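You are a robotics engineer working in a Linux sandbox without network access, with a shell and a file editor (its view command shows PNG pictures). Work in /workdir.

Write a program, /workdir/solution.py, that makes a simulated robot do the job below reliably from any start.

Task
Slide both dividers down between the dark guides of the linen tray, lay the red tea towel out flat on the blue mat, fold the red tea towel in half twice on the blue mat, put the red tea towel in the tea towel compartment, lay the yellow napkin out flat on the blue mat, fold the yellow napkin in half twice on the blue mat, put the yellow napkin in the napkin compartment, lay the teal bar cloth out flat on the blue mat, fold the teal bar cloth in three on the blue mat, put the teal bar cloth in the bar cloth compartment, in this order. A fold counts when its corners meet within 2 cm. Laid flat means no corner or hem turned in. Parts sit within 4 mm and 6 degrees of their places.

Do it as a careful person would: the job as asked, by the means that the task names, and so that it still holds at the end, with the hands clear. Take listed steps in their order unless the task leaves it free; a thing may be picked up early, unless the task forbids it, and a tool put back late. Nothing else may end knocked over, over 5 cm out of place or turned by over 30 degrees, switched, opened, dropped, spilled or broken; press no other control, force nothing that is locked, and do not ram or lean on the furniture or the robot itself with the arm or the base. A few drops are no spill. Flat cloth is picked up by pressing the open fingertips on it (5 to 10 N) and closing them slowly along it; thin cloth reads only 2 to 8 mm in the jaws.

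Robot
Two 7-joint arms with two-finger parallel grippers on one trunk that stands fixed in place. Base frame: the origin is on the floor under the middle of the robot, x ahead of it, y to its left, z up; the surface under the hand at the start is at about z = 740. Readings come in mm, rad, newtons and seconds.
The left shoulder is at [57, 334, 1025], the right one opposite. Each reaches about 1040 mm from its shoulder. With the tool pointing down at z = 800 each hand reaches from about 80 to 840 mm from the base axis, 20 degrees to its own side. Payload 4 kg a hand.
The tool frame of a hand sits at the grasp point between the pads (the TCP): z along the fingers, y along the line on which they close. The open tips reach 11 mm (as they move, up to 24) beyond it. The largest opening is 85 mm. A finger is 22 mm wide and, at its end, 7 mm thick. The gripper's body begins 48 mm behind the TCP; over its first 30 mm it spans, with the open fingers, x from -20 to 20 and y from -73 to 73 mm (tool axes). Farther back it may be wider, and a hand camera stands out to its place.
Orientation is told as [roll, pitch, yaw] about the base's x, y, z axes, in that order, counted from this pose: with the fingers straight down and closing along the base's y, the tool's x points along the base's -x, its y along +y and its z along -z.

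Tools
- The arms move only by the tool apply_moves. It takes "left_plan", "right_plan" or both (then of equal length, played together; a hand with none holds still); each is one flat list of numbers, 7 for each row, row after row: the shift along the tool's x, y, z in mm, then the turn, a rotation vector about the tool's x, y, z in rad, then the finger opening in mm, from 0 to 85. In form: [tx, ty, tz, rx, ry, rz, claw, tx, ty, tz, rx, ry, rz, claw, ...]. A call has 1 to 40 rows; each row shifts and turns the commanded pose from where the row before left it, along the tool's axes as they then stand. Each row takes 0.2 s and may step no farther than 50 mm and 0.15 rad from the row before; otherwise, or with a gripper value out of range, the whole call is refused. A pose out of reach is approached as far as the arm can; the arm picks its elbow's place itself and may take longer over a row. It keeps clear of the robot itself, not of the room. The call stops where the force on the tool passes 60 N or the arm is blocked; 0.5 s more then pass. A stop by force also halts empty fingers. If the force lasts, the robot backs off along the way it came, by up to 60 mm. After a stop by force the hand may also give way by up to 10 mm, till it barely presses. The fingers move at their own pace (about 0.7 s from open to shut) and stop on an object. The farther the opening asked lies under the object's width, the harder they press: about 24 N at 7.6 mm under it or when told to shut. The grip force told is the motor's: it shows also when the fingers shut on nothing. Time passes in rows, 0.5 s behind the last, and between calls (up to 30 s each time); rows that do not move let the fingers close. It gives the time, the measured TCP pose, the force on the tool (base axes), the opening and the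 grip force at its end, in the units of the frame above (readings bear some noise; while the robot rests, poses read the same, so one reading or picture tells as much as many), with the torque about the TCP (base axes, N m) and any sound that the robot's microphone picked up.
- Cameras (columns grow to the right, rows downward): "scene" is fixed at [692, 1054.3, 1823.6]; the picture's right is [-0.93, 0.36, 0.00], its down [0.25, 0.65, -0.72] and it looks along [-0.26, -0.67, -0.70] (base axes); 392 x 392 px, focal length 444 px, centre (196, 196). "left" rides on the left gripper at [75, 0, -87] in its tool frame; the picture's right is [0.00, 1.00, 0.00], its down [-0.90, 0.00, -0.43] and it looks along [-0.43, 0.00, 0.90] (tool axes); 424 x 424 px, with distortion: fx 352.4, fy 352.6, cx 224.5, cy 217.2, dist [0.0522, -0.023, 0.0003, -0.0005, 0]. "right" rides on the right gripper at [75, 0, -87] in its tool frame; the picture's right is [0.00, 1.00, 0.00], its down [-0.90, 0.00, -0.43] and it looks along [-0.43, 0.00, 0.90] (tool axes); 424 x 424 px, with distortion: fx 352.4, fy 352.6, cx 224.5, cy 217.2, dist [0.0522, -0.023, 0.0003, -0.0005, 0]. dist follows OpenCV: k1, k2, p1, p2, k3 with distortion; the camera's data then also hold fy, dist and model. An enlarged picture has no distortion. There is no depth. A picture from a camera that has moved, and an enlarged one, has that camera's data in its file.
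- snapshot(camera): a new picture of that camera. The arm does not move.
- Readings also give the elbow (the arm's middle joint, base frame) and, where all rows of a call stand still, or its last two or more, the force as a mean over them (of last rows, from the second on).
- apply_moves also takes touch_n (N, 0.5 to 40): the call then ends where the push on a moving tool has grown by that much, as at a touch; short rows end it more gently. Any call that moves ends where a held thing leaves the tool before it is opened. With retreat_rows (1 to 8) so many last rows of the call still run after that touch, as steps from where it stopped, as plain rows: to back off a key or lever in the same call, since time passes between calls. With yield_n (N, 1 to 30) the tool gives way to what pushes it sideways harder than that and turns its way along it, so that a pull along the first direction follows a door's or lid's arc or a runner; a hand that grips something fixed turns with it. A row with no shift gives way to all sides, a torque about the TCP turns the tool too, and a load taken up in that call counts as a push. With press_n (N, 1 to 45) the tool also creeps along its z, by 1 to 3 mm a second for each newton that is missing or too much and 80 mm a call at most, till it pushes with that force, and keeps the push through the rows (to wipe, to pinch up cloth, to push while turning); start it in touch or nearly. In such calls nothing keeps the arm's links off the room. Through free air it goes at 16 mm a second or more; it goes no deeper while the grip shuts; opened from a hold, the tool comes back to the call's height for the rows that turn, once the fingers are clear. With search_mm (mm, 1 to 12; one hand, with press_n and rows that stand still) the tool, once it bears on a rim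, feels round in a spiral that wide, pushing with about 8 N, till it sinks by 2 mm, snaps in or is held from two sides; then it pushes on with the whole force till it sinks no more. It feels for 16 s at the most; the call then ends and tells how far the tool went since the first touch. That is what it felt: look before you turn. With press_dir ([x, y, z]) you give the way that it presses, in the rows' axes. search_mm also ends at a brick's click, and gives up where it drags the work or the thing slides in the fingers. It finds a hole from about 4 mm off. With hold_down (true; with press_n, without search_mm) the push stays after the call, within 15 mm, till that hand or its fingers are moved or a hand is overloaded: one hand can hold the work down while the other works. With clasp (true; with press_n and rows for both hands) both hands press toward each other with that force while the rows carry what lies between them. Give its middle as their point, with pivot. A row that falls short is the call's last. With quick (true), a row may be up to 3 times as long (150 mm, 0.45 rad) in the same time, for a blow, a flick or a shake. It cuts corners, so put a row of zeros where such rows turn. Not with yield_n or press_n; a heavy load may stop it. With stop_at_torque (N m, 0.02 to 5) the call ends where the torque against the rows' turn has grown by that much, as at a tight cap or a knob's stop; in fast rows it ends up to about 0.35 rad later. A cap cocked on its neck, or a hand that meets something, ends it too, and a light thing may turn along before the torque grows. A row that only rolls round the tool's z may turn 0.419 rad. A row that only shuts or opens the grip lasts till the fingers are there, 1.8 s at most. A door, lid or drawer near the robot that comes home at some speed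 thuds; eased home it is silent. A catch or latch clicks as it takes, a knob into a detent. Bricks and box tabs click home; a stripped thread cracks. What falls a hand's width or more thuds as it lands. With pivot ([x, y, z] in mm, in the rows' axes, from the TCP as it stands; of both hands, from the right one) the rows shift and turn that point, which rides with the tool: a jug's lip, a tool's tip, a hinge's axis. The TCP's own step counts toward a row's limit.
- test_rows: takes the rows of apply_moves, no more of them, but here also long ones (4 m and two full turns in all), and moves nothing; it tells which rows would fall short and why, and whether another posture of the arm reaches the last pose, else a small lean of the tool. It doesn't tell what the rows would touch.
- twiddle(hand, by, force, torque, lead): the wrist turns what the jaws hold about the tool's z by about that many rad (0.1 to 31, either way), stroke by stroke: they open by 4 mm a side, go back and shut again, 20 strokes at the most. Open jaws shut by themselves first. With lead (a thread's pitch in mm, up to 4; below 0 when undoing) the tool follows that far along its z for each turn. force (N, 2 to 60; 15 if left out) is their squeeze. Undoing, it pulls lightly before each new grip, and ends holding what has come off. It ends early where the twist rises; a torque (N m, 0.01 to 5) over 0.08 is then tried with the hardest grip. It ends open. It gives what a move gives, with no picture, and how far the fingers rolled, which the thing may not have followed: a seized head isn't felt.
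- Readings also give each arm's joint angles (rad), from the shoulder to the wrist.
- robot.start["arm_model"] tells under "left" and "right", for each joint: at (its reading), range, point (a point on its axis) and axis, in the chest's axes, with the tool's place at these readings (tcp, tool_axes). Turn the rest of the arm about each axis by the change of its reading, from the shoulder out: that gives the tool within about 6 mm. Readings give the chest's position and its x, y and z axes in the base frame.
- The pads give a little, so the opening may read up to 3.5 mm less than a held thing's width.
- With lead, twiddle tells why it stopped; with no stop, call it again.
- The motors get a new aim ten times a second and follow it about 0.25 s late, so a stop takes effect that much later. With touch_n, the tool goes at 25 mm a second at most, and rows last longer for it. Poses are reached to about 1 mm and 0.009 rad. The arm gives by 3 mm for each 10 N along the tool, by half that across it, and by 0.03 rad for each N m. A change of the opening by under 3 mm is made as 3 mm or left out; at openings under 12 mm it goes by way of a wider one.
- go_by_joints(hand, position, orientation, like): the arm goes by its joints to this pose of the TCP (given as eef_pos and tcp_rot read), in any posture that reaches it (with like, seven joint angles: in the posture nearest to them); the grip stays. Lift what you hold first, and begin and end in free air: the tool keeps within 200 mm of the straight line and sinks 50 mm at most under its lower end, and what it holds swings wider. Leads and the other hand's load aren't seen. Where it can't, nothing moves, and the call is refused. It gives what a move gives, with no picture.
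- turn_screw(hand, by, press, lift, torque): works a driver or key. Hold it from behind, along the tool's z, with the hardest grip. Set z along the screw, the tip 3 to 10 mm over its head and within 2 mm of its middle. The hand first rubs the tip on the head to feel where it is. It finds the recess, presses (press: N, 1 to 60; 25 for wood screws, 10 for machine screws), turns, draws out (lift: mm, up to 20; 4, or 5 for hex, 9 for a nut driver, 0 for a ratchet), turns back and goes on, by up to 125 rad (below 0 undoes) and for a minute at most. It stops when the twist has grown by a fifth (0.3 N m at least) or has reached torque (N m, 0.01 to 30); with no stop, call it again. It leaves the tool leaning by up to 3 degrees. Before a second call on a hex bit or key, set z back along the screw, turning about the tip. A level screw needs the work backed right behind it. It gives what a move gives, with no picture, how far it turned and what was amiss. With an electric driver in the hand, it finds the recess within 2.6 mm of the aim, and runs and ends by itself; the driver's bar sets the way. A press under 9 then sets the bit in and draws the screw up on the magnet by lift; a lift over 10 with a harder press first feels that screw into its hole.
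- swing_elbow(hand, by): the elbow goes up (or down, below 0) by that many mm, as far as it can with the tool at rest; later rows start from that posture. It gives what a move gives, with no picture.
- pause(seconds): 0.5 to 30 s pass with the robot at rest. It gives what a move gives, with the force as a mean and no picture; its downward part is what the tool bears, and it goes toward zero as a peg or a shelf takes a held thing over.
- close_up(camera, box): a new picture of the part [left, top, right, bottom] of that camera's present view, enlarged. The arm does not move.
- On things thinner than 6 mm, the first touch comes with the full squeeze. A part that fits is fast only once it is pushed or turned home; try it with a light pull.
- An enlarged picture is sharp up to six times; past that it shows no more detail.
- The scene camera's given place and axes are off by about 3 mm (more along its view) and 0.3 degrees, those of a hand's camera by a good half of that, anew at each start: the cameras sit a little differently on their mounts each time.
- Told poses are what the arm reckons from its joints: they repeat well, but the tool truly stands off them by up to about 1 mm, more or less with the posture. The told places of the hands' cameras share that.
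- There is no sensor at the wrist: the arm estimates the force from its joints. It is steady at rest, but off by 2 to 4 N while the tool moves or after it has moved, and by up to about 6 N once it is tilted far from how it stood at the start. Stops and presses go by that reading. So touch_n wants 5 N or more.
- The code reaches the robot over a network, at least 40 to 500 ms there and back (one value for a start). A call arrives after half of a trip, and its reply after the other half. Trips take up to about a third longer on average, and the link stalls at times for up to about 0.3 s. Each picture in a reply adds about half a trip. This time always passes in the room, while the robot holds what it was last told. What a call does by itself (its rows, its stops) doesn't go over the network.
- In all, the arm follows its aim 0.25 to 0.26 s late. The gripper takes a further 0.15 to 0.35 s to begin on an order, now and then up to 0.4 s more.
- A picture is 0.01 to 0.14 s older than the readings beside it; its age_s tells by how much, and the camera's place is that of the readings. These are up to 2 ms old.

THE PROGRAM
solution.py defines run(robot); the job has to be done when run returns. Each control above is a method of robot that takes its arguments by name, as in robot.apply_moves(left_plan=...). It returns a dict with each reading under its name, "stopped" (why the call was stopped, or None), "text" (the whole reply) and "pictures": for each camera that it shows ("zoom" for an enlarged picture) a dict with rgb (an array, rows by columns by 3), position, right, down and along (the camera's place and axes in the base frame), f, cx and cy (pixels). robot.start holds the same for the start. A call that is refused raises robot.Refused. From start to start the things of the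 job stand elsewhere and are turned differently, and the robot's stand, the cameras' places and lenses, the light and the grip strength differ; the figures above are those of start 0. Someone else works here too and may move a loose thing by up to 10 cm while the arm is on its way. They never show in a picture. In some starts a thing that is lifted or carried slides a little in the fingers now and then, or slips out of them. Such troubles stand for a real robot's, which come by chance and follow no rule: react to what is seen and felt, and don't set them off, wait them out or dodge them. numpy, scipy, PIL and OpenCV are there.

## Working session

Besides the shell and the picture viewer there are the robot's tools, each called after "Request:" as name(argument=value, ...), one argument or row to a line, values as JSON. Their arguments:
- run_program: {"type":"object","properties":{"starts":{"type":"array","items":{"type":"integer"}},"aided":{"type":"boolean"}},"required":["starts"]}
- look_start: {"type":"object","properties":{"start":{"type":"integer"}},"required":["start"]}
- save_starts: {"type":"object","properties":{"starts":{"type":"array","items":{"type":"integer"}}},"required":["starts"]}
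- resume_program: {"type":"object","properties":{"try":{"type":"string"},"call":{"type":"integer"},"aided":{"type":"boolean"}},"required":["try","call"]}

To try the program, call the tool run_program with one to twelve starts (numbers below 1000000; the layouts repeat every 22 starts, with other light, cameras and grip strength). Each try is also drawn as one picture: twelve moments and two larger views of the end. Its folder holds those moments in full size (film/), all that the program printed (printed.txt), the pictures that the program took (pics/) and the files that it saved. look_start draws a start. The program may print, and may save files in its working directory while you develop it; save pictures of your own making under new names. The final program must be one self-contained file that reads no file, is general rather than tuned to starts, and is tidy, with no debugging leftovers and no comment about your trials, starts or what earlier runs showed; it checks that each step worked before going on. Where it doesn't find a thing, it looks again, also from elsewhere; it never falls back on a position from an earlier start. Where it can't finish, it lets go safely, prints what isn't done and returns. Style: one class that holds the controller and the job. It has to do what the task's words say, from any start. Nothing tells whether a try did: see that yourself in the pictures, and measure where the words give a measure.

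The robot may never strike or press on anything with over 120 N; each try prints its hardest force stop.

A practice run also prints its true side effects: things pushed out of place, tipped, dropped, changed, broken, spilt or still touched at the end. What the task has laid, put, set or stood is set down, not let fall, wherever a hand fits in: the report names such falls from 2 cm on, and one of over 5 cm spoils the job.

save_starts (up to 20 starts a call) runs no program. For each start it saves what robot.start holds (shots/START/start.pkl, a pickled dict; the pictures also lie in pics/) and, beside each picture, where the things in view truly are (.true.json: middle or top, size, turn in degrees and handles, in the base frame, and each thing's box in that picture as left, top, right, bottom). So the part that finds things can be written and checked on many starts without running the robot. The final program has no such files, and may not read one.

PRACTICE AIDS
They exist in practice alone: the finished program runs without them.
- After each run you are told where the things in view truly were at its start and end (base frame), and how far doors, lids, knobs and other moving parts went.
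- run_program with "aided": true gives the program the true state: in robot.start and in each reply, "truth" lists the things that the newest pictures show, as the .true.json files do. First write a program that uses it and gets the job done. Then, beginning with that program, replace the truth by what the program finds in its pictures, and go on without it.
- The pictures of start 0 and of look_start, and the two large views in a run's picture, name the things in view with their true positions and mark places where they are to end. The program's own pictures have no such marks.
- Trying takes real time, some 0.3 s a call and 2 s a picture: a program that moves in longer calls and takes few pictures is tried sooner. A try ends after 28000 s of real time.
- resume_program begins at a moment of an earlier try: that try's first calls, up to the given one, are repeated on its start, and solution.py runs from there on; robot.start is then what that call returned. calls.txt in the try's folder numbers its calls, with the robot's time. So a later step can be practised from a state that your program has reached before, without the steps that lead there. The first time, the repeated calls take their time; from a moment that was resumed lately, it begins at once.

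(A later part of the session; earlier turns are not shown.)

```bash
cd /workdir; sed -n 231,440p dev/p4_cloth.py; cat dev/dbg.py
```

```text
                        yield dict(yaw=holder[3] + turn, spot=spun(spot - holder[:3], turn), roll=roll, slant=np.arcsin(far[2]),
                                   cost=cost + 0.05 * abs(turn), risk=risk + 0.1 * (abs(turn) > 0.9))

    def turn_holder(self, holder, z, yaw, rise=0.0):
        """Hold the cloth at a height and a yaw, leaning so that the hand can still go up by `rise`, and let it settle."""
        self.move({holder: at_height(eased({holder: pose_at(self.work_place(), z + rise, yaw)})[0][holder], z)}, step=20)
        self.set_fingers([holder], *[0] * 6)

    def choose_corner(self, hand, colour):
        """Turn the hanging cloth till a corner shows that the fingers can reach freely.

        Gives the best way to take a tip, marked as sure if it is such a corner; None if no tip shows."""
        holder, options, yaws = OTHER[hand], [], []
        for _ in range(5):
            now = self.pose(holder)
            eye, tips, _ = self.side_view(hand, colour, SIDE[hand] * 0.75)
            rise = self.level + 48 - eye[2] - tips[0][0, 2] if tips else -90
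            if abs(rise) < 16 or now[2] + rise < self.level + 130:
                break
            self.turn_holder(holder, now[2] + rise, now[3], 80)
        for look in range(4):
            if yaws:
                unseen = [option for option in options if np.abs(wrapped(option["yaw"] - np.array(yaws))).min() > 0.4]
                unseen.append(dict(cost=1.9, yaw=SIDE[holder] * (0.2 * np.pi + (abs(yaws[-1]) + 0.9) % (1.5 * np.pi))))
                self.turn_holder(holder, self.pose(holder)[2], min(unseen, key=lambda option: option["cost"])["yaw"], 80)
            if not self.holds([holder]):
                return None
            yaws.append(self.pose(holder)[3])
            options = [option for option in options if abs(wrapped(option["yaw"] - yaws[-1])) > 0.4] + list(self.corner_holds(hand, colour))
            options.sort(key=lambda option: option["cost"] + 3 * option["risk"])
            for option in options:
                if option["risk"] < 0.12 + 0.015 * look and option["cost"] + 3 * option["risk"] < 1.5 + 0.27 * look:
                    return dict(option, sure=True)
        return dict(options[0], sure=False) if options else None

    def take_tip(self, hand, colour, hold):
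        """Take a tip of the cloth that the other hand holds up.  True if the hand has it."""
        holder, out = OTHER[hand], heading(SIDE[hand] * 1.35)
        self.hook("choice", hold)
        pose = pose_at(self.work_place() + hold["spot"][:2], self.level + 150, SIDE[hand] * (1.35 + np.pi) + hold["roll"], 1.5 * out)
        self.move({hand: shifted(pose, [*190 * out, 40])}, grip=38)
        self.turn_holder(holder, pose[2] - hold["spot"][2], hold["yaw"])
        pose[:3], ahead = self.pose(holder)[:3] + hold["spot"], axes_of(pose)[:, 2]
        self.move({hand: shifted(pose, -70 * ahead)}, {hand: shifted(pose, (12 if hold["sure"] else 20) * ahead)}, step=28)
        self.hook("at tip", hand)
        self.set_fingers([hand], 0)
        if not self.holds([hand]):
            self.move({hand: shifted(pose, -150 * ahead)})
        return self.holds([hand])

    def holds_one_layer(self, hand, colour):
        return self.holds([hand]) and self.width(hand) < CLOTHS[colour]["thickness"] + 0.3

    def tracing(self, hand, top, down, back):
        """The level pose of a hand at the hem that hangs from the other one."""
        lean = np.clip(np.arctan2(down, back), 1.1, 1.38) if down > 150 else 1.38
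        return {hand: pose_at(top[:2] + [0, SIDE[hand] * back], top[2] - down, SIDE[hand] * OUTWARD, (0, SIDE[hand] * lean))}

    def presenting(self, hand, colour, lean):
        """The pose from which a hand lets a cloth hang by its corner, with a hem toward the other hand."""
        z = self.level + np.hypot(*CLOTHS[colour]["size"]) + 20
        return eased({hand: pose_at(self.work_place(), z, SIDE[hand] * np.pi / 2, (0, SIDE[hand] * min(lean, 1.2)))}, 5)[0]

    def present(self, holder, colour, lean):
        """Let the cloth hang from one hand, with the other one open and ready beside it."""
        self.grip[OTHER[holder]] = 40
        self.move({**self.presenting(holder, colour, lean), **self.tracing(OTHER[holder], self.presenting(holder, colour, 0)[holder], 100, 190)}, step=30)
        self.set_fingers([holder], *[0] * 5)

    def hand_over(self, hand, colour):
        """Raise the hand that has a corner, rolling it with the cloth while the other one swings round and lets go."""
        other, side = OTHER[hand], SIDE[hand]
        low, high, top = self.pose(hand), self.pose(other), self.presenting(hand, colour, 0)[hand]
        way = []
        for share in (1 / 3, 2 / 3, 1):
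            pose = low + share * (pose_at(top, top[2], top[3] + side * (np.pi - 2.1), (0, side * 1.4)) - low)
            apart = min(np.linalg.norm(high[:3] - low[:3]) * (1 - 0.25 * share), 330 - 130 * share)
            swung = pose[:3] + [-apart * np.sin(2.1 * share), -35 * side * share, apart * np.cos(2.1 * share)]
            way.append(eased({hand: pose, other: np.r_[swung, high[3:]]})[0])
        if not self.move(*way, step=30):
            return False
        self.set_fingers([other], 50)
        self.nudge([other], [0, -side * 120, 30])
        return self.holds([hand])

    def trace_hem(self, hand, colour, lengths, held, lean):
        """Run loose jaws down the hem from the other hand, which has `held` of it, and take the next corner.

        Whether the hem is still between the pads is felt by shutting them.  They back away from it till they
        lose it, and so learn where to take it near its edge.  Gives which of the lengths it has, or None."""
        holder, gap = OTHER[hand], CLOTHS[colour]["thickness"] + 7
        self.present(holder, colour, lean)
        top = self.pose(holder)

        def at(along, back):
            return self.tracing(hand, top, np.sqrt(along ** 2 - back ** 2), back)

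        def slide(*stations):
            for way in (stations, stations[-1:]):
                path = [self.poses([hand])] + self.path_through(way, 18)
                path[-1:] = [{hand: path[-1][hand] + share * (path[-2][hand] - path[-1][hand])} for share in (0.45, 0.25, 0.1, 0, 0)]
                if self.play(path, [gap] * (len(path) - 1) + [0]) or np.linalg.norm(self.force(hand)) > 10:
                    break
            self.hook("slid", hand)
            return self.holds([hand]) and self.width(hand) < gap - 2

        def slide_from_top(end, back, bow=8):
            self.move(self.tracing(hand, top, top[2] - self.pose(hand)[2], 170), self.tracing(hand, top, 30, 90), grip=40)
            self.move(at(30, -4), step=20)
            self.hook("enter", hand)
            return slide(at(end / 2, back / 2 - bow), at(end, back))

        length, end = lengths[0], lengths[0] - held - 20
        back = next((back for back in (0.3 * end - 40, 0.2 * end - 50) if self.holds([holder]) and slide_from_top(end, back)), None)
        if back is None:
            return None
        if lengths[-1] > length and slide(at(end + lengths[-1] - length, back + 16)):
            length, end, back = lengths[-1], end + lengths[-1] - length, back + 16
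        if self.holds([hand]) or slide_from_top(end, back):
            while back < 150 and slide(at(end - 50, back - 8), at(end, back + 14)):
                back += 14
        taken = any(slide_from_top(end, back - margin, bow) and self.holds_one_layer(hand, colour) for margin, bow in ((6, 10), (16, 20)))
        return length if taken else None

    def lay_out(self, tracer, colour, slant):
        """Draw the hem between the hands level and taut, trail the cloth down on the mat and let go.

        The hands lean far out at first, so that the pull goes through the very hem.  Then they tilt forward:
        as the hem goes slack, it falls away from the cloth.  The first corner lands as it lies in the jaws."""
        holder, now, (width, depth) = OTHER[tracer], self.poses(), CLOTHS[colour]["size"]
        span, room = np.linalg.norm(now[holder][:3] - now[tracer][:3]), max(MAT_SIZE[1] - width - 40, 0) / 2
        end = self.mat + [depth - 176, np.clip(60 - self.mat[1], 0, room)]
        cramped = {"left": 0, "right": np.interp(end[1] - width / 2 - footprint(self.tray, TRAY)[:, 1].max(), [80, 200], [0.45, 0])}
        wide = {holder: 1.45, tracer: max(slant, 0) + 0.5}
        low = {holder: 1.45, tracer: 0.45 - cramped[tracer]}
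        aside = SIDE[holder] * (np.pi / 2 + 0.85 * np.clip(slant, 0, 0.9))
        landing = np.r_[aside + SIDE[holder] * np.pi / 2, (1 - cramped[holder]) * heading(aside)]

        def station(to_go, z, span, tilt, leans, swing=np.pi / 2, landed=0.0):
            half = span / 2 * np.array([0, SIDE[holder] * np.sin(swing), np.cos(swing)])
            poses = {hand: shifted(tilted(pose_at(end - [to_go, 0], self.level + z, SIDE[hand] * yaw, (0, SIDE[hand] * leans[hand])), tilt), way * half)
                     for hand, yaw, way in ((holder, np.pi / 2, 1), (tracer, OUTWARD, -1))}
            poses[holder][3:] += landed * (landing - poses[holder][3:])
            return eased(poses)[0]

        def taut():
            return np.linalg.norm(self.line_of_hands() + self.stretch(width - 5))

        height = (now[holder][2] + now[tracer][2]) / 2 - self.level
        if not self.move(station(depth / 2, height + 10, span - 8, 0, {holder: 1.3, tracer: 1.3}, 0.8),
                         station(depth / 2, depth + 30, span - 8, 0, wide), step=30):
            return False
        span = taut()
        self.hook("taut", span)
        if not (self.holds(HANDS) and self.move(station(depth / 2 + 30, depth + 30, span, 0.8, wide), station(depth + 35, depth + 20, span - 2, 0.8, low), step=30)):
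            return False
        span = taut()
        self.hook("taut", span)
        way = [station(to_go, 18 + share * (depth - 36), span + 5 * landed, 0.7, low, landed=landed)
               for to_go, share, landed in ((depth + 20, 1, 0), (0.66 * depth + 28, 0.66, 0.4), (0.33 * depth + 30, 0.3, 0.8), (25, 0.04, 1), (0, 0, 1))]
        if not (self.holds(HANDS) and self.move(*way, step=30)):
            return False
        self.hook("down")
        self.set_fingers(HANDS, 21)
        drawn = shifted(self.pose(holder), [34, SIDE[holder] * (28 - 45 * cramped[holder]), 8])
        self.move({**station(-52, 16, span, 0.5, low, landed=1), holder: drawn},
                  {**station(-58, 80, span, 0.3, low, landed=1), holder: shifted(drawn, [0, 0, 70])}, step=20)
        return True

    def open_in_air(self, shape, colour):
        """Take a cloth up, get hold of both ends of a long hem and lay it down by these.

        A doubtful hold still serves to hang a square cloth anew, with another tip lowest."""
        holder = self.hang_up(shape, colour)
        for _ in range(4):
            hold = holder and self.choose_corner(OTHER[holder], colour)
            lengths = sorted(set(CLOTHS[colour]["size"]))
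            if hold is None or len(lengths) > 1 and not hold["sure"]:
                return False
            if not self.take_tip(OTHER[holder], colour, hold):
                continue
            slant = hold["slant"]
            while True:
                holder, length = OTHER[holder], None
                if not self.hand_over(holder, colour):
                    return False
                sure = hold["sure"] and self.holds_one_layer(holder, colour)
                for lean, held in ((0.55, 26), (0.25, 46)) * sure:
                    length = self.trace_hem(OTHER[holder], colour, lengths, held, slant + lean)
                    if length is not None or not self.holds([holder]):
                        break
                if length is None or not self.holds(HANDS):
                    break
                if length == lengths[-1]:
                    if self.lay_out(OTHER[holder], colour, slant):
                        return True
                    break
                lengths, slant = lengths[1:], 0
            holder = next((hand for hand in (holder, OTHER[holder]) if self.holds([hand])), None)
            if holder is None:
                return False
            self.present(holder, colour, 0)
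            self.turn_holder(holder, self.pose(holder)[2], SIDE[holder] * 0.85 * np.pi, 80)
        return False
"""Logging wrapper around the job class (development only)."""
import os, time, pickle, traceback, functools
import numpy as np
import job
from job import *
np.set_printoptions(precision=2, suppress=True, linewidth=200)
def short(v):
        if 'outline' in v: return f"<shape area {v['area']} whole {v['whole']} mid {np.round(v['middle'])}>"
        if 'rgb' in v: return '<pic>'
        return '{' + ', '.join(f'{k}: {short(x)}' for k, x in v.items()) + '}'
    if isinstance(v, (list, tuple)): return '[' + ', '.join(short(x) for x in v[:8]) + ']'
    if isinstance(v, (float, np.floating)): return f'{v:.2f}'
    return str(v)
class Spy:
    def __init__(s, robot, owner): s._r = robot; s._o = owner; s.start = robot.start; s.Refused = robot.Refused; s.calls = 0
    def __getattr__(s, name):
        f = getattr(s._r, name)
        def call(**kw):
            s.calls += 1
            if 'open_in_air' in s._o.stack and 'lay_out' not in s._o.stack and time.time() - s._o.t0 > s._o.limit: raise TimeUp
            try: r = f(**kw)
            except s.Refused as e:
                s._o.log('REFUSED', name, e); raise
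            if r.get('pictures') and r.get('truth'): s._o.truth = r['truth']
            if name not in ('snapshot', 'close_up'):
                notes = [l[:170] for l in r['text'].split('\n') if not l.startswith(('left_', 'right_', 'time_s', 'chest', 'every row')) and 'joints allow' not in l]
                n = max([len(kw.get(h + '_plan', [])) // 7 for h in HANDS])
                hs = [h for h in HANDS if h + '_plan' in kw or kw.get('hand') == h]
                st = [f"{h[0]}{np.round(r[h + '_eef_pos']).astype(int)} w{r[h + '_gripper_width']} F{np.round(r[h + '_force'], 1)} j{np.round(r[h + '_joint angles'], 1)}" for h in hs if h + '_eef_pos' in r]
                if 'press_n' in kw or 'touch_n' in kw: st += [f"M{np.round(r[h + '_moment'], 2)} R{np.round(np.array(r[h + '_tcp_rot'][:2]) * 1000)} G{r[h + '_grasp_force']}" for h in hs]
                if 'time_s' in r: s._o.now = r['time_s']
                s._o.log('    .', name[:5], n, {k: v for k, v in kw.items() if k in ('touch_n', 'press_n', 'quick', 'yield_n', 'search_mm')} or '', *st, *notes)
            return r
        return call
TRACE = "corners_meet choose_corner take_tip do_cloth is_put_away hang_up take_corner hand_over trace_hem lay_out open_in_air find_cloth scoop lift_in_half fold_end_over fold_in_three carry_strip slide carry find_mat fetch drag_out lay_by_two stretch pinch look_at_mat spread fold fold_over give_up_hold put_away fit_divider tray_at dividers_in take_divider stand_divider turn_on_edge slide_in is_seated tray_has_moved".split()
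class Debug(LinenJob):
    def __init__(s, robot):
        s.limit = 1e9; s.t0 = time.time(); s.now = 0; s.truth = robot.start.get('truth'); s.nshot = 0; s.depth = 0; s.stack = []
        super().__init__(Spy(robot, s))
        for name in dir(LinenJob):
            if name in TRACE: setattr(s, name, s.traced(name, getattr(s, name)))
    def traced(s, name, f):
        def g(*a, **k):
            s.log('>', name, *[short(x[0] if isinstance(x, list) and x and isinstance(x[0], dict) else x) for x in a]); s.stack.append(name)
            try: r = f(*a, **k)
            finally: s.stack.pop()
            if name == 'look_at_mat' and r:
                s.log('  T', s.true(a[0], True))
                with open(f'look{s.nshot:03d}.pkl', 'wb') as fh: pickle.dump(dict(colour=a[0], shape={k: v for k, v in r.items() if k != 'pic'}, truth=s.true(a[0]), level=s.level, mat=s.mat, shots=(s.nshot - 1, s.nshot)), fh)
            if name == 'look_at_mat' and r:
                q, m = quad_of(r['outline']); s.log('  Q', np.round(q).astype(int).tolist(), 'sides', np.round(np.linalg.norm(q - np.roll(q, 1, 0), axis=1)), 'misfit %.1f' % m, 'blunt', np.array([np.linalg.norm(r['outline'] - c, axis=1).min() for c in q]).round(1))
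            elif r is not None: s.log('<', name, short(r))
            return r
        return g
    def true(s, name, brief=False):
        r = [t for t in s.truth or [] if name in t['name']]
        if not r: return None
        return (r[0].get('lies_open'), r[0].get('top_z'), np.array(r[0]['own_corners']).astype(int).tolist()) if brief else r[0]
    def log(s, *a):
        with open('log.txt', 'a') as f: print(f"[{getattr(getattr(s, 'robot', None), 'calls', 0):3d} {s.now:5.0f} {time.time() - s.t0:4.0f}]", *a, file=f)
    def develop(s, pic, camera):
        out = super().develop(pic, camera); s.nshot += 1
        with open(f"shot{s.nshot:03d}_{s.stack[-1] if s.stack else ''}.pkl", 'wb') as f:
            pickle.dump(dict(pic={k: v for k, v in out.items() if k != 'tint'}, truth=s.truth, level=s.level, mat=s.mat, pose={h: s.pose(h) for h in HANDS}), f)
        return out
def start_number(): return int(os.getcwd().split('start')[-1].split('_')[0])
def guarded(c, f):
    try: f()
    except Exception as e:
        c.log('EXC', traceback.format_exc()); print('EXC', repr(e))

def save_state(c):
    with open('state.pkl', 'wb') as f: pickle.dump({k: getattr(c, k) for k in ('mat', 'mat_turn', 'level', 'mount', 'tray', 'obstacles')}, f)
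def load_state(c, run):
    c.__dict__.update({k: v for k, v in pickle.load(open(f'/workdir/runs/{run}/state.pkl', 'rb')).items() if k != 'tray_in_scene'}); c.tray_as_shown = c.tray

def peek(c, tag, cams):
    import cv2
    ims = []
    for cam in cams:
        r = c.robot.snapshot(camera=cam); ims.append(cv2.resize(r['pictures'][cam]['rgb'], (424, 424)))
    c.npeek = getattr(c, 'npeek', 0) + 1
    if len(cams) == 1 and cams[0] in HANDS:
        p = r['pictures'][cams[0]]; u = np.array([p['right'][2], p['down'][2]])
        if np.linalg.norm(u) > .45: ims = [np.ascontiguousarray(np.rot90(ims[0], int(np.round(np.arctan2(u[0], -u[1]) / (np.pi / 2)))))]
    im = np.clip(np.vstack(ims) * 1.3, 0, 255).astype(np.uint8); cv2.putText(im, tag, (5, 20), 0, .7, (255, 255, 255), 2)
    cv2.imwrite(f'peek{c.npeek:02d}.png', im[..., ::-1])

def zoom(c, hand, P, tag, half=55, yaw=None, lean=0.5, height=60):
    """Close look at point P from a slant."""
    import cv2
    yaw = SIDE[hand] * OUTWARD if yaw is None else yaw
    cam = -heading(yaw)
    pose = pose_at(np.asarray(P[:2]) + cam * 75, c.level + height, yaw, lean * cam)
    c.travel(eased({hand: pose})[0], 85)
    r = c.robot.snapshot(camera=hand); pic = r['pictures'][hand]
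    u = project(pic, np.array([P[0], P[1], c.level + 5.]))
    s = half * pic['f'] / np.linalg.norm(pic['position'] - [P[0], P[1], c.level])
    M = np.array([[2 * s / 424, 0, u[0] - s], [0, 2 * s / 424, u[1] - s]])
    im = cv2.warpAffine(pic['rgb'], M, (424, 424), flags=cv2.WARP_INVERSE_MAP | cv2.INTER_CUBIC)
    c.npeek = getattr(c, 'npeek', 0) + 1
    im = np.clip(im * 1.3, 0, 255).astype(np.uint8); cv2.putText(im, tag, (5, 25), 0, .9, (255, 255, 255), 2)
    cv2.imwrite(f'peek{c.npeek:02d}.png', im[..., ::-1])
def corners(c, colour, cam='scene'):
    c.robot.snapshot(camera=cam); return np.array(c.true(colour)['own_corners'])
def shear(q):
    a = q[1] - q[0] + q[2] - q[3]; b = q[3] - q[0] + q[2] - q[1]; return np.degrees(np.arcsin(unit(a[:2]) @ unit(b[:2])))
def report(c, colour, tag):
    s = c.look_at_mat(colour); T = c.true(colour); P = np.array(T['own_corners']); q = quad_of(s['outline'])[0]
    d = np.linalg.norm(P[:, None, :2] - P[None, :, :2], axis=2)
    c.log('RES', tag, P.astype(int).tolist(), 'top', T['top_z'], 'open', T['lies_open'], 'shear %.1f' % shear(q) if T['lies_open'] > .7 else np.sort(d + 999 * np.eye(4), 1)[:, 0].round() if T['lies_open'] > .4 else d.max().round())
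    return q
def pk(c, colour, tag, cams=HANDS): peek(c, tag, cams); c.log('PK', tag, c.true(colour, True), c.width('left'), c.width('right'))
X, Y = np.array([1., 0]), np.array([0, 1.])
def truth_setup(c, robot):
    def rect(t): return cv2.boxPoints((tuple(t['centre'][:2]), tuple(t['size'][:2]), t['yaw']))
    T = {t['name']: t for t in robot.start['truth']}
    c.obstacles = [rect(T[k]) for k in ('divider rest',) if k in T] + [rect(t) for t in robot.start['truth'] if t['name'] == 'bamboo divider']
    for h in HANDS: c.take_posture(h)
    c.find_mat(); c.tray = c.tray_as_shown = np.r_[c.mat + [85, -420], 764, 0, 0, 0]; save_state(c)
def final(c, colour):
    c.travel(c.view_poses(['right'], c.compartment(colour), 30, 200), 85); pk(c, colour, 'view', ['right'])
    P = np.array(c.true(colour)['own_corners']); c.log('RES put', P.astype(int).tolist(), np.linalg.norm(P[:, None, :2] - P[None, :, :2], axis=2).max().round(), np.linalg.norm(P[:, None] - P[None], axis=2).max().round())
def hooks(c, colour, tags):
    def hook(tag):
        step = c.stack[0] if c.stack else ''
        if (step, tag) in tags or tag in tags: pk(c, colour, step[:5] + ' ' + tag, ['right' if step == 'carry' else 'left'])
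        return True
    c.hook = hook

def local(c, hand):
    P = np.array(c.true(c.colour)['own_corners']); p = c.pose(hand); L = (P - p[:3]) @ axes_of(p); k = np.linalg.norm(L, axis=1).argmin()
    return f"{hand[0]} w{c.width(hand)} c{k} {np.round(L[k]).astype(int).tolist()}"
def air_hooks(c, colour, peeks=('at tip', 'enter', 'down')):
    c.colour = colour
    def hook(tag, *a):
        if tag == 'view':
            with open(f'view{c.nshot:03d}.pkl', 'wb') as f: pickle.dump(a, f)
        elif tag == 'tip':
            P = np.array(c.true(colour)['own_corners']); k = np.linalg.norm(P - a[0], axis=1).argmin()
            c.log('RES tip', a[0].round(), 'c%d' % k, 'err', (a[0] - P[k]).round(), 'miss %.1f mf %.2f cost %.2f risk %.2f turn %.2f' % a[1:], 'z', np.sort(P[:, 2]).round())
        elif tag == 'choice': c.log('RES', tag, *[short(x) for x in a])
        elif tag == 'taut': peek(c, tag, HANDS); c.log('RES taut', short(a[0]), *[local(c, h) for h in HANDS])
        elif tag in ('at tip', 'slid', 'enter', 'over', 'down'):
            cam = a[0] if a else 'scene'
            if tag in peeks: peek(c, tag, [cam])
            elif tag == 'slid':
                c.log('RES slid', c.width(cam), round(c.pose(cam)[1] - c.pose(OTHER[cam])[1])); return True
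            else: return True
            c.log('RES', tag, *[local(c, h) for h in (HANDS if tag in ('down', 'over') else [OTHER[cam]] if tag == 'enter' else [cam])], c.true(colour, True))
        return True
    c.hook = hook


class TimeUp(Exception): pass
def flow_hooks(c, limit, peeks=('at tip', 'down', 'in', 'end')):
    """Hooks for whole-flow batches; no new spreading attempt begins after the limit."""
    def spread_of(P, pairs=False):
        d = np.linalg.norm(P[:, None, :2] - P[None, :, :2], axis=2)
        return np.sort(d + 999 * np.eye(4), 1)[:, 0].round() if pairs else d.max().round()
    def hook(tag, *a):
        colour = getattr(c, 'colour', None)
        if tag == 'view':
            with open(f'view{c.nshot:03d}.pkl', 'wb') as f: pickle.dump(a, f)
        elif tag == 'tip':
            P = np.array(c.true(colour)['own_corners']); k = np.linalg.norm(P - a[0], axis=1).argmin()
            c.log('tip', a[0].round(), 'c%d' % k, 'err', (a[0] - P[k]).round(), 'miss %.1f mf %.2f cost %.2f risk %.2f turn %.2f' % a[1:], 'z', np.sort(P[:, 2]).round())
        elif tag in ('choice', 'flaws', 'pinched', 'shut', 'loose'): c.log('RES', tag, *[short(x) for x in a])
        elif tag == 'taut': c.log('RES taut', short(a[0]))
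        elif tag == 'slid': c.log('slid', c.width(a[0]), round(c.pose(a[0])[1] - c.pose(OTHER[a[0]])[1]))
        elif tag == 'ends': c.log('RES ends', *[short(np.round(x).astype(int).tolist()) for x in a], c.true(colour, True))
        elif tag == 'held': c.log('RES held', a[0], c.width(a[0]), c.reading[a[0] + '_grasp_force'])
        elif tag == 'put':
            P = np.array(c.true(colour)['own_corners']); c.log('RES put', colour, *[short(x) for x in a], c.true(colour, True), 'spread', spread_of(P))
        elif tag == 'meet':
            P = np.array(c.true(colour)['own_corners']); c.log('RES meet', colour, 'tray' if a[3] > c.level + 6 else 'mat', 'est %.1f' % a[0], 'spread', spread_of(P), 'tip', a[1].round(), P.astype(int).tolist())
            with open(f'meet{c.nshot:03d}.pkl', 'wb') as f: pickle.dump(dict(args=a, colour=colour, truth=c.true(colour), grey=c.grey['right'], shot=c.nshot, tray=c.tray), f)
        elif tag == 'stage':
            T = c.true(colour); P = np.array(T['own_corners']) if T else np.zeros((4, 3))
            c.log('RES stage', colour, a[0] if a[1] is not None else 'none', c.true(colour, True), 'pairs', spread_of(P, True), 'spread', spread_of(P))
        if c.truth is not None and 'scoop' in c.stack and tag in ('shut', 'raised', 'pinned', 'held') and tag not in peeks:
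            c.robot.snapshot(camera='scene'); c.log('PK', 0, 'scoop', tag, c.true(colour, True))
        if c.truth is not None and 'lift_in_half' in c.stack and tag == 'shut':
            for cam in HANDS: peek(c, 'shut %.1f' % c.width(cam), [cam])
            c.log('PK', c.npeek, 'half shut', c.true(colour, True))
        if tag in peeks and c.truth is not None:
            step = c.stack[-1] if tag != 'in' else c.stack[-2]
            cams = [a[0]] if a else HANDS if tag == 'down' else ['right' if step == 'carry' else 'left']
            for cam in cams: peek(c, f'{step[:7]} {tag}', [cam])
            c.log('PK', c.npeek, step, tag, *[local(c, h) for h in cams], c.true(colour, True))
        return True
    c.hook = hook; c.limit = limit
    inner, do = c.open_in_air, c.do_cloth
    def open_in_air(shape, colour):
        if time.time() - c.t0 > limit - 360: raise TimeUp
        return inner(shape, colour)
    def do_cloth(colour):
        c.colour = colour; return do(colour)
    c.open_in_air, c.do_cloth = open_in_air, do_cloth

def counter(name='/workdir/dev/count.txt'):
    n = int(open(name).read()) if os.path.exists(name) else 0
    open(name, 'w').write(str(n + 1)); return n
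def watch_pinch(c, cam):
    inner = c.work_fingers
    def work_fingers(*a):
        inner(*a); peek(c, 'pinched', [cam]); c.log('PK', c.npeek, 'pinched', c.width(OTHER[cam]), c.true(c.colour, True))
    c.work_fingers = work_fingers

def drop_test(c, n):
    """Let one divider fall into the tray on purpose, to practise getting it out."""
    rng = np.random.default_rng(n); inner, state = c.slide_in, dict(calls=0)
    def slide_in(hold, seat, yaw):
        state['calls'] += 1
        if state['calls'] != 1 + n % 2: return inner(hold, seat, yaw)
        off = np.r_[rng.uniform(-25, 25), [0, 5, -8, 25, 60, 12][n // 2 % 6], 85]
        c.bring_divider('right', hold, seat + off, yaw + rng.normal(0, 0.06)); c.set_fingers(['right'], 9, 9, 30); c.nudge(['right'], [0, 0, 50]); c.grip['right'] = 0; c.set_fingers(['right'], 0)
        return False
    c.slide_in = slide_in

def corner_views(c, colour, tag):
    """Close pictures of the stack of corners, saved with the truth."""
    P = np.array(c.true(colour)['own_corners']); C = P.mean(0); out = []
    for az, lean in ((0, 0.0), (-0.5, 0.45)):
        yaw = -OUTWARD + az; cam = -heading(yaw)
        pose = pose_at(C[:2] + cam * (14 + 95 * lean), c.level + 75, yaw, lean * cam)
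        c.travel(eased({'right': pose})[0], 85)
        pic = c.robot.snapshot(camera='right')['pictures']['right']
        u = project(pic, C); h = 48 * pic['f'] / np.linalg.norm(pic['position'] - C)
        box = [int(v) for v in np.clip([u[0] - h, u[1] - h, u[0] + h, u[1] + h], 0, 423)]
        z = c.robot.close_up(camera='right', box=box)['pictures']['zoom']
        out.append((pic, z))
    c.ncorner = getattr(c, 'ncorner', 0) + 1
    pickle.dump(dict(pics=out, truth=c.true(colour), colour=colour, tag=tag, level=c.level, mount=c.mount), open(f'corner{c.ncorner:02d}.pkl', 'wb'))
    c.log('RES corner', c.ncorner)
class Again(Exception): pass
def carry_trials(c, n, variants):
    """Carry the folded cloth again and again, back onto the mat."""
    state = dict(k=n)
    c.compartment = lambda colour: np.array([455., c.mat[1] + dict(red=120, yellow=50)[colour] - 130])
    def put_away(colour, quad):
        corner_views(c, colour, 'fold')
        for k in range(7):
            if time.time() - c.t0 > c.limit: raise TimeUp
            quad = c.facing(quad, LEFTWARD); room = quad[2:, 1].mean() - footprint(c.tray, TRAY)[:, 1].max(); ok = False
            if room < 160: c.slide('left', quad[:2].mean(0) - 30 * LEFTWARD, quad[1] - quad[0], (178 - room) * LEFTWARD)
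            else:
                state['k'] += 1; v = variants(state['k']); c.variant = dict(v, floor=0); c.log('RES variant', k, v); c.hook('stage', 2, quad)
                ok = c.carry(colour, quad, AHEAD)
            c.unwind(); shape = c.look_at_mat(colour)
            if shape is None: break
            quad = quad_of(shape['outline'])[0]; P = np.array(c.true(colour)['own_corners'])
            if ok: c.hook('put', [excess_of(shape['outline'], np.array(CLOTHS[colour]['size']) / 2)]); corner_views(c, colour, 'put')
            c.last_seen = shape
            if np.linalg.norm(P[:, None, :2] - P[None, :, :2], axis=2).max() > 42: break
        raise Again
    c.put_away = put_away
```

```bash
cd /workdir; cat dev/carr.py | head -50; python3 dev/carr.py 2>&1 | tail -60; cat dev/sum2.sh
```

```text
import glob, re, sys, numpy as np
def P(l): return np.array(eval(re.search(r'\[\[.*?\]\]', l).group()), float)
for f in sorted(glob.glob('/workdir/runs/07[457]_*/log.txt')):
    s1 = s2 = None; mid = {}; done = False
    for l in open(f):
        if re.search(r'RES stage (red|yellow) 1', l): s1 = P(l); s2 = None
        elif re.search(r'RES stage (red|yellow) 2', l): s2 = P(l); mid = {}; done = False
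        elif s2 is not None and 'PK' in l and '[[' in l:
            for t in ('raised', 'pinned', 'held', 'carry end', 'carry in'):
                if t in l: mid[t] = P(l)
        elif 'RES held right' in l: w = l.split()[-2:]
        elif re.search(r'RES put (red|yellow)', l) and s2 is not None and not done:
            done = True; q = P(l)
            # layers: right end stays (bottom two), left end goes on top; the far hem of fold 1 lies on top of the near one
            order = np.argsort(s1[:, 1]); 
            lo = sorted(order[:2], key=lambda k: s1[k, 2]); hi = sorted(order[2:], key=lambda k: -s1[k, 2]); L = lo + hi
            def rel(A): return ' '.join('%3d,%3d' % tuple((A[k] - A[L[0]])[:2]) for k in L[1:])
            sp = lambda A: np.linalg.norm(A[:, None, :2] - A[None, :, :2], axis=2).max()
            print(f[14:17], f.split('start')[1][:3], l.split('put ')[1][0], '| mat', rel(s2), '| held', rel(mid['held']) if 'held' in mid else '', '| end', rel(mid['carry end']) if 'carry end' in mid else '', '| tray', rel(q), 'z', q[L, 2].astype(int) - 748, '%d>%d' % (sp(s2), sp(q)), *w)
074 121 y | mat  -3, -7  -6,  5  -5,  6 | held  | end   3,-11  18,  2   4,  2 | tray   4,-13  16, -7   6, -4 z [3 1 5 5] 13>17 3.0 39.5
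074 123 y | mat  -1,  3   7, -3  -2, 10 | held  | end  14, 15 -10, 15 -14, 30 | tray  -1, 17  -1, 10  -5, 27 z [ 3  5 29 28] 15>27 2.9 44.0
074 124 r | mat  -4, -5  -1,-11  -2, -7 | held  | end   2,  4   5, -1   6,  6 | tray   5, -8   8,-13   7, -7 z [1 3 5 7] 11>15 3.4 34.6
074 127 y | mat  -1,  4  -1,  3   0, -8 | held  | end   7, -9  17,  5   5,-19 | tray   5,-10  18, -6   6,-20 z [1 2 5 1] 12>20 2.8 36.8
074 131 y | mat   1,  5   4, -4  -8,  0 | held  | end  -9,  6  -3,  5  -9,  9 | tray  -9,  9  12,  0   7,  6 z [1 1 6 6] 12>22 2.7 28.5
074 131 y | mat  -2,  3   1, -8  -3,  3 | held  | end  -6, 14  -2,  0  -7, 13 | tray   0,  1   2, -4  -5,  9 z [1 2 2 7] 11>14 2.7 28.6
075 132 r | mat  -2,  3  -5, -8  -8, -1 | held   0,  3  -4, -9  -6, -2 | end -10, 14 -28, 11 -29, 16 | tray -15, 12 -19, -1 -21,  4 z [9 1 2 5] 11>21 3.5 41.1
075 133 y | mat   1,  2   0,  1   3,  7 | held   3,  0   0,  2   7, 10 | end   1,  1   0,  1   9,  7 | tray  -6, 13   4, -1  10,  7 z [1 2 2 5] 7>17 3.7 21.6
075 135 y | mat  -7,  4  -4,  1  -7, 14 | held  -2,  2   5, -3  13,  8 | end  -9, -4  -3,-15   5, -5 | tray  -2,-10   5,-19  15,-14 z [1 3 2 5] 15>20 2.9 26.4
075 137 y | mat  -1, -1  -9, 12  -8, -1 | held  -7, -3 -19, 14 -13, -1 | end   8, -7  -3, 10   1, -3 | tray  13,-13   4,  7  11,-11 z [1 1 3 2] 15>21 2.7 37.3
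075 138 r | mat   0,  5  10, -5  -4,  8 | held  -2,  5   8,  0  -4,  9 | end  -1,  3   8,  5  -3,  8 | tray  -1,  5  11,  1  -4, 17 z [1 3 6 4] 19>21 5.3 21.0
075 139 y | mat  -7,  7 -10, 23 -12,  6 | held  -1,  5   2, 23   5, -3 | end  -9, 20  -6, 40  -5, 14 | tray  -2,  7   1, 34   3,  6 z [1 1 6 3] 25>34 2.8 36.4
075 140 r | mat  -3, -2  -7, -2  -8,  6 | held   2, -1  -3,  1  -4,  8 | end   4,  8  -5, 15  -3, 20 | tray   0,  2   0, -9   0,  1 z [ 2  3  7 11] 10>11 4.0 35.0
075 141 y | mat  -2, -4   6, -6  -8,  0 | held   0, -2  18, -4  10, -1 | end   6, -6  21, -7  14, -3 | tray   6,-10  23,-14  18,-10 z [1 3 2 4] 15>26 2.8 42.5
077 157 y | mat  -8,  6 -13, 12 -12, -6 | held   2,  3   4, 27  -1, -6 | end   6,  6  12, 24   3, -6 | tray   5,  2  11, 19   3,-10 z [ 1  2 13  2] 18>30 3.1 28.2
077 158 r | mat  -3,  0  -1,  6 -13, 16 | held  -2,  4   1, 12 -13, 22 | end  -2,  9   1, 17 -10, 29 | tray  -1,  1  -4, 13 -19, 26 z [1 3 4 5] 20>32 3.5 44.5
077 159 y | mat   0,  0  15,  8  -8,  9 | held   1,  0  16, 13  12,  9 | end   1,  1  17, 12  12, 10 | tray   1, -1  18, 10  15,  4 z [1 3 3 3] 23>20 2.7 35.6
077 162 y | mat   5,  7  -6, 12  -5, 11 | held  10, 10 -11, 13   1, 11 | end   8, 11 -13, 16  -3, 15 | tray   9, 10  -7, 15   6,  7 z [1 1 7 5] 13>16 2.9 40.2
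077 162 y | mat  -6,  8 -12,  3  -9, 11 | held  -5,  8  -8,  4   7,  3 | end   4,-11   0,-14  14,-13 | tray   5,-13   2,-17  16,-19 z [ 3  1  4 16] 14>24 2.9 39.6
077 166 y | mat   1,  6  -5,  9  -5,  9 | held   0,  8  -4,  8   7,  8 | end  -5,  7 -22, 19 -12, 19 | tray  -4,  9 -13, 16  -3, 15 z [1 1 1 6] 10>20 3.2 25.7
#!/bin/bash
# sum2.sh RUN starts... : compact flow summary
r=$1; shift
for n in "$@"; do echo "=== $n"; python3 - /workdir/runs/${r}_start$n/log.txt <<'PY'
import sys, re
out = []; on = False; fl = ''
for l in open(sys.argv[1]):
    m = re.match(r'\[ *(\d+) +(\d+) +\d+\] (.*)', l)
    if not m: continue
    c, t, s = m.groups()
    if s.startswith('> do_cloth'): on = True; out.append(f'\n{t} {s[11:]}:')
    if not on: continue
    if s.startswith('> open_in_air'): out.append(f'\n  [{c}/{t}] air')
    elif s.startswith('< hang_up'): out.append('hang' + s[10])
    elif s.startswith('RES choice'): out.append('tip' + ('!' if 'sure: True' in s else '?'))
    elif s.startswith('< take_tip False'): out.append('MISS')
    elif s.startswith('< hand_over False'): out.append('OVERFAIL')
    elif s.startswith('> trace_hem'): out.append('tr')
    elif s.startswith('< trace_hem'): out[-1] += '=' + s[12:15]
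    elif s.startswith('< lay_out'): out.append('lay' + s[10])
    elif s.startswith('> give_up'): out.append('giveup')
    elif 'left the tool' in s: out.append('LEFT')
    elif s.startswith('RES flaws'): fl += s[10:].replace(' ', '')
    elif s.startswith('RES stage'):
        w = s.split(); out.append(f"\n     [{c}/{t}] S{w[3]} {w[4][1:-1]} {fl} {s[s.index('pairs'):]}"); fl = ''
    elif s.startswith('RES pinched'): out.append('p' + s[12:].replace(' ', ''))
    elif s.startswith('RES held'): out.append('held' + s.split()[3])
    elif s.startswith('RES meet'): out.append('MEET ' + ' '.join(s.split()[3:8]))
    elif s.startswith('> slide '): out.append('slide')
    elif s.startswith('RES put'): out.append('PUT ' + s[s.index('['):s.index(']') + 1] + ' ' + s[s.index('spread'):])
    elif s.startswith(('EXC', 'REFUSED', 'RES time')): out.append(s[:80])
print(' '.join(out))
PY
done
```

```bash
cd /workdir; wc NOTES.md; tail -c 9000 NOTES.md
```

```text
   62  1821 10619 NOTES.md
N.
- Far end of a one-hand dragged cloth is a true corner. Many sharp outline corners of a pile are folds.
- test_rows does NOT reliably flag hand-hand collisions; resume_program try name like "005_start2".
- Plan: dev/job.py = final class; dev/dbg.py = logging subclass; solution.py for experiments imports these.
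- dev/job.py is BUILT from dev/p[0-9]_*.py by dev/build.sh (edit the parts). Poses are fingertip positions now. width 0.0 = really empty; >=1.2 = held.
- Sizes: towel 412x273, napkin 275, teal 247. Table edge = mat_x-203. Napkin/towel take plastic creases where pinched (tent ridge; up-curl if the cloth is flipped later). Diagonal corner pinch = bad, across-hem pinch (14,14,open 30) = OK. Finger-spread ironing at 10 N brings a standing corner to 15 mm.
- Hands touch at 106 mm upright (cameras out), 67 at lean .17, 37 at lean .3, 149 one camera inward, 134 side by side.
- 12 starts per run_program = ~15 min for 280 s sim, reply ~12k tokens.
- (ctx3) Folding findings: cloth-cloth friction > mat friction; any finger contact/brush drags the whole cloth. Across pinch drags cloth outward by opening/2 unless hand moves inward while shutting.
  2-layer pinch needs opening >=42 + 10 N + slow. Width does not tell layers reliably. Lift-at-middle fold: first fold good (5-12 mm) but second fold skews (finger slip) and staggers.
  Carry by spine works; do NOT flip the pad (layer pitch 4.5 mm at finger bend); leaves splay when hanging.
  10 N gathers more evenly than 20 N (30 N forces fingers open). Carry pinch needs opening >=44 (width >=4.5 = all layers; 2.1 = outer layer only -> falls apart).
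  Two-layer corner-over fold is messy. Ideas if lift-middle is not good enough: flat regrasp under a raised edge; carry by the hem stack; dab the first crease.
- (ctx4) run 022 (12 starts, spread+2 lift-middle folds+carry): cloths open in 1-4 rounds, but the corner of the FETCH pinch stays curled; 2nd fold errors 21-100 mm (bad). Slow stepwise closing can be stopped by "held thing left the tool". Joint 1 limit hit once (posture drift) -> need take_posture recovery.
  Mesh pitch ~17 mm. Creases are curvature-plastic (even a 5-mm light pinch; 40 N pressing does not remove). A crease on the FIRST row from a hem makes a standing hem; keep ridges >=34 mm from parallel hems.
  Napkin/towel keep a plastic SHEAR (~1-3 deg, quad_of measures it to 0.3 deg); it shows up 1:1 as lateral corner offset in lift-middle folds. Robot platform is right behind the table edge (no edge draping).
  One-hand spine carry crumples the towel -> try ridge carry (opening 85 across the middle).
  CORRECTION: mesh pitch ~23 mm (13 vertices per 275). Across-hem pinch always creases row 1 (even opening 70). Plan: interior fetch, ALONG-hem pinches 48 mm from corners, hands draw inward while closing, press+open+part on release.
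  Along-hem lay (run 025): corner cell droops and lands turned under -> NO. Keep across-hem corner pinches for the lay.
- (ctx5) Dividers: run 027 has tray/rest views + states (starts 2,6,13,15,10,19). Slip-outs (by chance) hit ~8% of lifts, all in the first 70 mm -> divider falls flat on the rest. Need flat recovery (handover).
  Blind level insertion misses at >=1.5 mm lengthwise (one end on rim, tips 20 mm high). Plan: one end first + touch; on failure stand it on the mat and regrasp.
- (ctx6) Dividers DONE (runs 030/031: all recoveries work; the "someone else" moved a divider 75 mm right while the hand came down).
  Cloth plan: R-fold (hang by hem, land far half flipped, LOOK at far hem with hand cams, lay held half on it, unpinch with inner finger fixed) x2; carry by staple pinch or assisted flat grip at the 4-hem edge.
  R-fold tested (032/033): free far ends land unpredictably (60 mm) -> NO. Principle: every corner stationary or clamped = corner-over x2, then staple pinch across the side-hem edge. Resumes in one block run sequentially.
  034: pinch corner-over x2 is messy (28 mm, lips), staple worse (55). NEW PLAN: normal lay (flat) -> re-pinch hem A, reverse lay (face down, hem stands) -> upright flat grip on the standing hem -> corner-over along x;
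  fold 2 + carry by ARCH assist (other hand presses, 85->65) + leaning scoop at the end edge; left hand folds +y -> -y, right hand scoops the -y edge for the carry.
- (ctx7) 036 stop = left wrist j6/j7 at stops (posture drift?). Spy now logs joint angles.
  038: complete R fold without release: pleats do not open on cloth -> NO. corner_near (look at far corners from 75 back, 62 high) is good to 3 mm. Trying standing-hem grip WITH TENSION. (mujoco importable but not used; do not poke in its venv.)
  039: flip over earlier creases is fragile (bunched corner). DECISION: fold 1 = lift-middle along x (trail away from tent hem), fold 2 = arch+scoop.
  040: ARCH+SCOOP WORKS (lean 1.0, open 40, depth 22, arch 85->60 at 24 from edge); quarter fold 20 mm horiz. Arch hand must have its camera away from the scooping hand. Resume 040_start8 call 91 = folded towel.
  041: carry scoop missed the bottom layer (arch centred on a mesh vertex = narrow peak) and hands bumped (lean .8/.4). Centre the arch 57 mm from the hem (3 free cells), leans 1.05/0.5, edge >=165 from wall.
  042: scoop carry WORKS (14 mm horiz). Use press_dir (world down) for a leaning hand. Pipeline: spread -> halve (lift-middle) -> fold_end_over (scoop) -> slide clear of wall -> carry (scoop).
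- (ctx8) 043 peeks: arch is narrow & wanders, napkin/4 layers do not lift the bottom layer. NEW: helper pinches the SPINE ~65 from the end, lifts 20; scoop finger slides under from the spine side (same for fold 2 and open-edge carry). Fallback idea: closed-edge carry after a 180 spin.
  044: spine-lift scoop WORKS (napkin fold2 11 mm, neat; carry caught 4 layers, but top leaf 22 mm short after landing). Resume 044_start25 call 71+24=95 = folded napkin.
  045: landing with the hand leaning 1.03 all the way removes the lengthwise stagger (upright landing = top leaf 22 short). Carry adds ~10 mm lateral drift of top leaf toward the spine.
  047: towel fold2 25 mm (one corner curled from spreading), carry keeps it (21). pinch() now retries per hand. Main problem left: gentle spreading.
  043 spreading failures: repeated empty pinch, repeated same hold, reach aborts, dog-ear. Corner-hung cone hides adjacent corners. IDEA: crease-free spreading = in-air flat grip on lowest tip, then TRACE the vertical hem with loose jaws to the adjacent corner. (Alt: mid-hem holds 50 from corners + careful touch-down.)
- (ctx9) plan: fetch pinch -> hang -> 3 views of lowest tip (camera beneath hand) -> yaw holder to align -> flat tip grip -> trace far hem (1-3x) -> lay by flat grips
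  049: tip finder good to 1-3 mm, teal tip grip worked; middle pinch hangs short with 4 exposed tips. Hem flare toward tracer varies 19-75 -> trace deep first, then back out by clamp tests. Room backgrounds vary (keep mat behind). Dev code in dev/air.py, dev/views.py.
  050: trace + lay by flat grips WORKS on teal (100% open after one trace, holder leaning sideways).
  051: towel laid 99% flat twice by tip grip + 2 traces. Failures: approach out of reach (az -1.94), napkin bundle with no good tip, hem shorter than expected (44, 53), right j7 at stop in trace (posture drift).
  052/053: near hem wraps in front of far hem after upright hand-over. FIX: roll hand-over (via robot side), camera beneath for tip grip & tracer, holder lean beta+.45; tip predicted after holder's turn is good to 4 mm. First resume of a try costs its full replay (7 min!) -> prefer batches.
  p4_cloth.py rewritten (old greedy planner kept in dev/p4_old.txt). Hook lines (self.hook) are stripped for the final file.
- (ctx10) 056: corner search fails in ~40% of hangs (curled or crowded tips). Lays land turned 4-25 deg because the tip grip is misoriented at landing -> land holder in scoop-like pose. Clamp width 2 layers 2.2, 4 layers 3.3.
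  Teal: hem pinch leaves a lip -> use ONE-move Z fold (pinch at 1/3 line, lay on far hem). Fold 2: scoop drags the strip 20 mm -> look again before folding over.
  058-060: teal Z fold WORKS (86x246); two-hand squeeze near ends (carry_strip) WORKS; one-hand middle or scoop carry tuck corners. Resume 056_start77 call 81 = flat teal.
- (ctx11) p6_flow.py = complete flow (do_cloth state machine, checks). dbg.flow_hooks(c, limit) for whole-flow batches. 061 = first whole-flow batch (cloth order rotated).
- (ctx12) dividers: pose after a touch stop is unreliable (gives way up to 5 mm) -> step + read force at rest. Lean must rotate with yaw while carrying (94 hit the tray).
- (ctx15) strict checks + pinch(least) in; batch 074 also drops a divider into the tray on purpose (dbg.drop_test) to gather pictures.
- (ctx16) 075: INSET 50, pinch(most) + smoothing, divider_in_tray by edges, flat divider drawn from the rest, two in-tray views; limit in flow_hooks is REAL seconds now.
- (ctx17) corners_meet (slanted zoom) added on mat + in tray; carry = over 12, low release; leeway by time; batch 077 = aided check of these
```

```bash
cd /workdir; python3 - <<'E'
import sys; sys.path.insert(0,'dev')
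from ed import *
import shutil, os, glob
os.makedirs('dev/bak078', exist_ok=True)
for f in glob.glob('dev/p[0-9]_*.py'): shutil.copy(f, 'dev/bak078/')
E
cat dev/ed.py; dev/sum2.sh 077 156 158 161 163 165 | cut -c1-260
```

```text
def sub(f, *pairs):
    s = open(f).read()
    for a, b in pairs:
        assert s.count(a) == 1, (f, s.count(a), a)
        s = s.replace(a, b)
    open(f, 'w').write(s)
def between(f, a, b, new):
    s = open(f).read(); i = s.index(a); j = s.index(b, i)
    open(f, 'w').write(s[:i] + new + s[j:])
=== 156

196 red: 
  [115/198] air p[2.70] hangl tip! tr=273 tr tr LEFT tip! MISS tip! MISS tip! MISS giveup 
     [312/681] Snone 0.17 [29.99,3.11,3.32,28.19] pairs [103.   9.   9.  99.] spread 146.0 
  [312/681] air p[7.10] hangl tip! tr tr giveup 
     [414/866] Snone 0.14 [30.33,2.53,5.18,24.75] pairs [19. 83. 19. 22.] spread 107.0 
  [414/866] air p[6.10] hangl tip! tr tr RES time up
=== 158

184 red: 
  [93/189] air p[2.70] hangl tip! tr=273 tr LEFT tr=412 layT 
     [201/556] Snone 0.96 [1.44,0.72,0.62,1.32] pairs [272. 272. 269. 269.] spread 490.0 
  [201/556] air p[2.40] hangl tip! tr tr tip! tr=273 tr=412 layT 
     [331/920] Snone 0.9 [3.27,1.69,0.88,4.27] pairs [217. 217. 275. 275.] spread 482.0 
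  [331/920] air p[1.90] hangl tip! tr=273 tr=412 layT 
     [412/1171] S0 0.99 [0.46,0.74,0.43,0.40] pairs [276. 276. 275. 275.] spread 496.0 p[2.40,2.40] 
     [426/1202] S1 0.51 [17.38,0.61,0.64,13.72][0.44,0.38,0.59] pairs [3. 3. 6. 6.] spread 416.0 p[7.60] held2.4 
     [455/1256] S2 0.27 [9.63,0.55,25.85][0.45,0.55,1.06] pairs [ 3.  3.  6. 16.] spread 21.0 MEET mat est 22.9 spread 21.0 slide 
     [468/1284] S2 0.26 [0.53,0.61,1.07] pairs [ 3.  3.  6. 16.] spread 21.0 MEET mat est 24.3 spread 21.0 p[10.00] held3.5 PUT [0.01, 0.33, -1.68] spread 32.0 PUT [0.09, 0.49, -1.68] spread 32.0 MEET tray est 36.2 spread 32.0 RES time up
=== 161

162 red: 
  [103/164] air p[2.80] hangl giveup 
     [152/242] Snone 0.14 [31.37,2.32,37.86,16.72] pairs [51. 37. 65. 37.] spread 111.0 
  [152/242] air p[3.20] hangl tip! tr=273 tr=412 layT 
     [235/489] S0 0.99 [0.22,0.65,0.75,0.25] pairs [276. 276. 274. 274.] spread 495.0 p[2.80,2.80] 
     [249/513] S1 0.51 [17.38,0.62,0.61,13.70][0.43,0.38,0.59] pairs [4. 4. 4. 4.] spread 417.0 p[10.00] held2.4 
     [278/556] Snone 0.27 [9.42,1.03,25.86][0.85,1.03,1.86] pairs [20.  6.  4.  4.] spread 25.0 
  [278/556] air p[7.60] hangl tip! giveup 
     [384/726] Snone 0.17 [29.97,2.64,2.39,27.83] pairs [83. 11. 11. 28.] spread 108.0 
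  [384/726] air p[8.80] hangl tip! tr=273 tr=412 layT 
     [470/924] S0 0.99 [0.21,0.40,0.49,0.47] pairs [274. 274. 274. 274.] spread 495.0 p[2.40,2.40] 
     [484/946] Snone 0.48 [19.19,2.35,1.31,15.93][1.63,1.46,0.56] pairs [9. 9. 7. 7.] spread 417.0 RES time up
=== 163

157 red: 
  [100/161] air p[4.80] hangl tip! tr=273 tr=412 layT 
     [178/373] S0 0.99 [0.21,0.53,0.57,0.40] pairs [274. 274. 275. 275.] spread 496.0 p[2.40,2.40] 
     [192/396] S1 0.49 [17.48,0.78,0.43,14.14][0.32,0.48,0.54] pairs [4. 4. 4. 4.] spread 417.0 p[2.80] held2.4 
     [221/439] Snone 0.27 [9.35,0.55,25.74][1.00,0.55,1.58] pairs [5. 5. 5. 5.] spread 16.0 
  [221/439] air p[3.20] hangl tip! tip! MISS giveup 
     [350/645] Snone 0.16 [30.29,2.22,2.91,26.30] pairs [77. 53.  9.  9.] spread 89.0 
  [350/645] air p[3.60] hangl tip! giveup 
     [460/809] Snone 0.2 [28.78,3.14,3.44,24.45] pairs [43. 64. 37. 37.] spread 112.0 
  [460/809] air p[5.60] hangl tip! tr LEFT tr RES time up
=== 165

139 red: 
  [99/141] air p[2.80] hangl tip! tr LEFT LEFT=273 tr=412 layT 
     [181/349] S0 0.98 [0.41,0.80,0.53,0.86] pairs [274. 274. 264. 264.] spread 501.0 p[2.40,9.70] giveup 
     [201/382] Snone 0.93 [2.13,0.85,0.94,2.58][17.86,0.53,16.79] pairs [273. 273. 254. 254.] spread 490.0 
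  [201/382] air p[2.00] hangl tip! tr=412 layT 
     [247/492] Snone 0.98 [0.34,1.36,1.25,1.04] pairs [273. 273. 266. 266.] spread 496.0 
  [247/492] air p[2.00] hangl tip! MISS tip! tr=273 tr tr LEFT tip! tr=412 layT 
     [405/842] S0 0.98 [0.03,0.66,0.58,0.63] pairs [276. 276. 271. 271.] spread 497.0 p[2.40,2.40] 
     [419/866] S1 0.5 [17.79,1.12,0.86,14.13][0.04,0.70,0.76] pairs [4. 4. 2. 2.] spread 418.0 p[2.40] held2.4 
     [448/908] Snone 0.26 [9.50,0.38,25.90][0.71,0.38,1.30] pairs [6. 7. 3. 3.] spread 16.0 
  [448/908] air p[6.00] hangl giveup 
     [513/1000] Snone 0.2 [28.63,1.97,3.20,27.43] pairs [12. 12.  1.  1.] spread 26.0 RES time up
```

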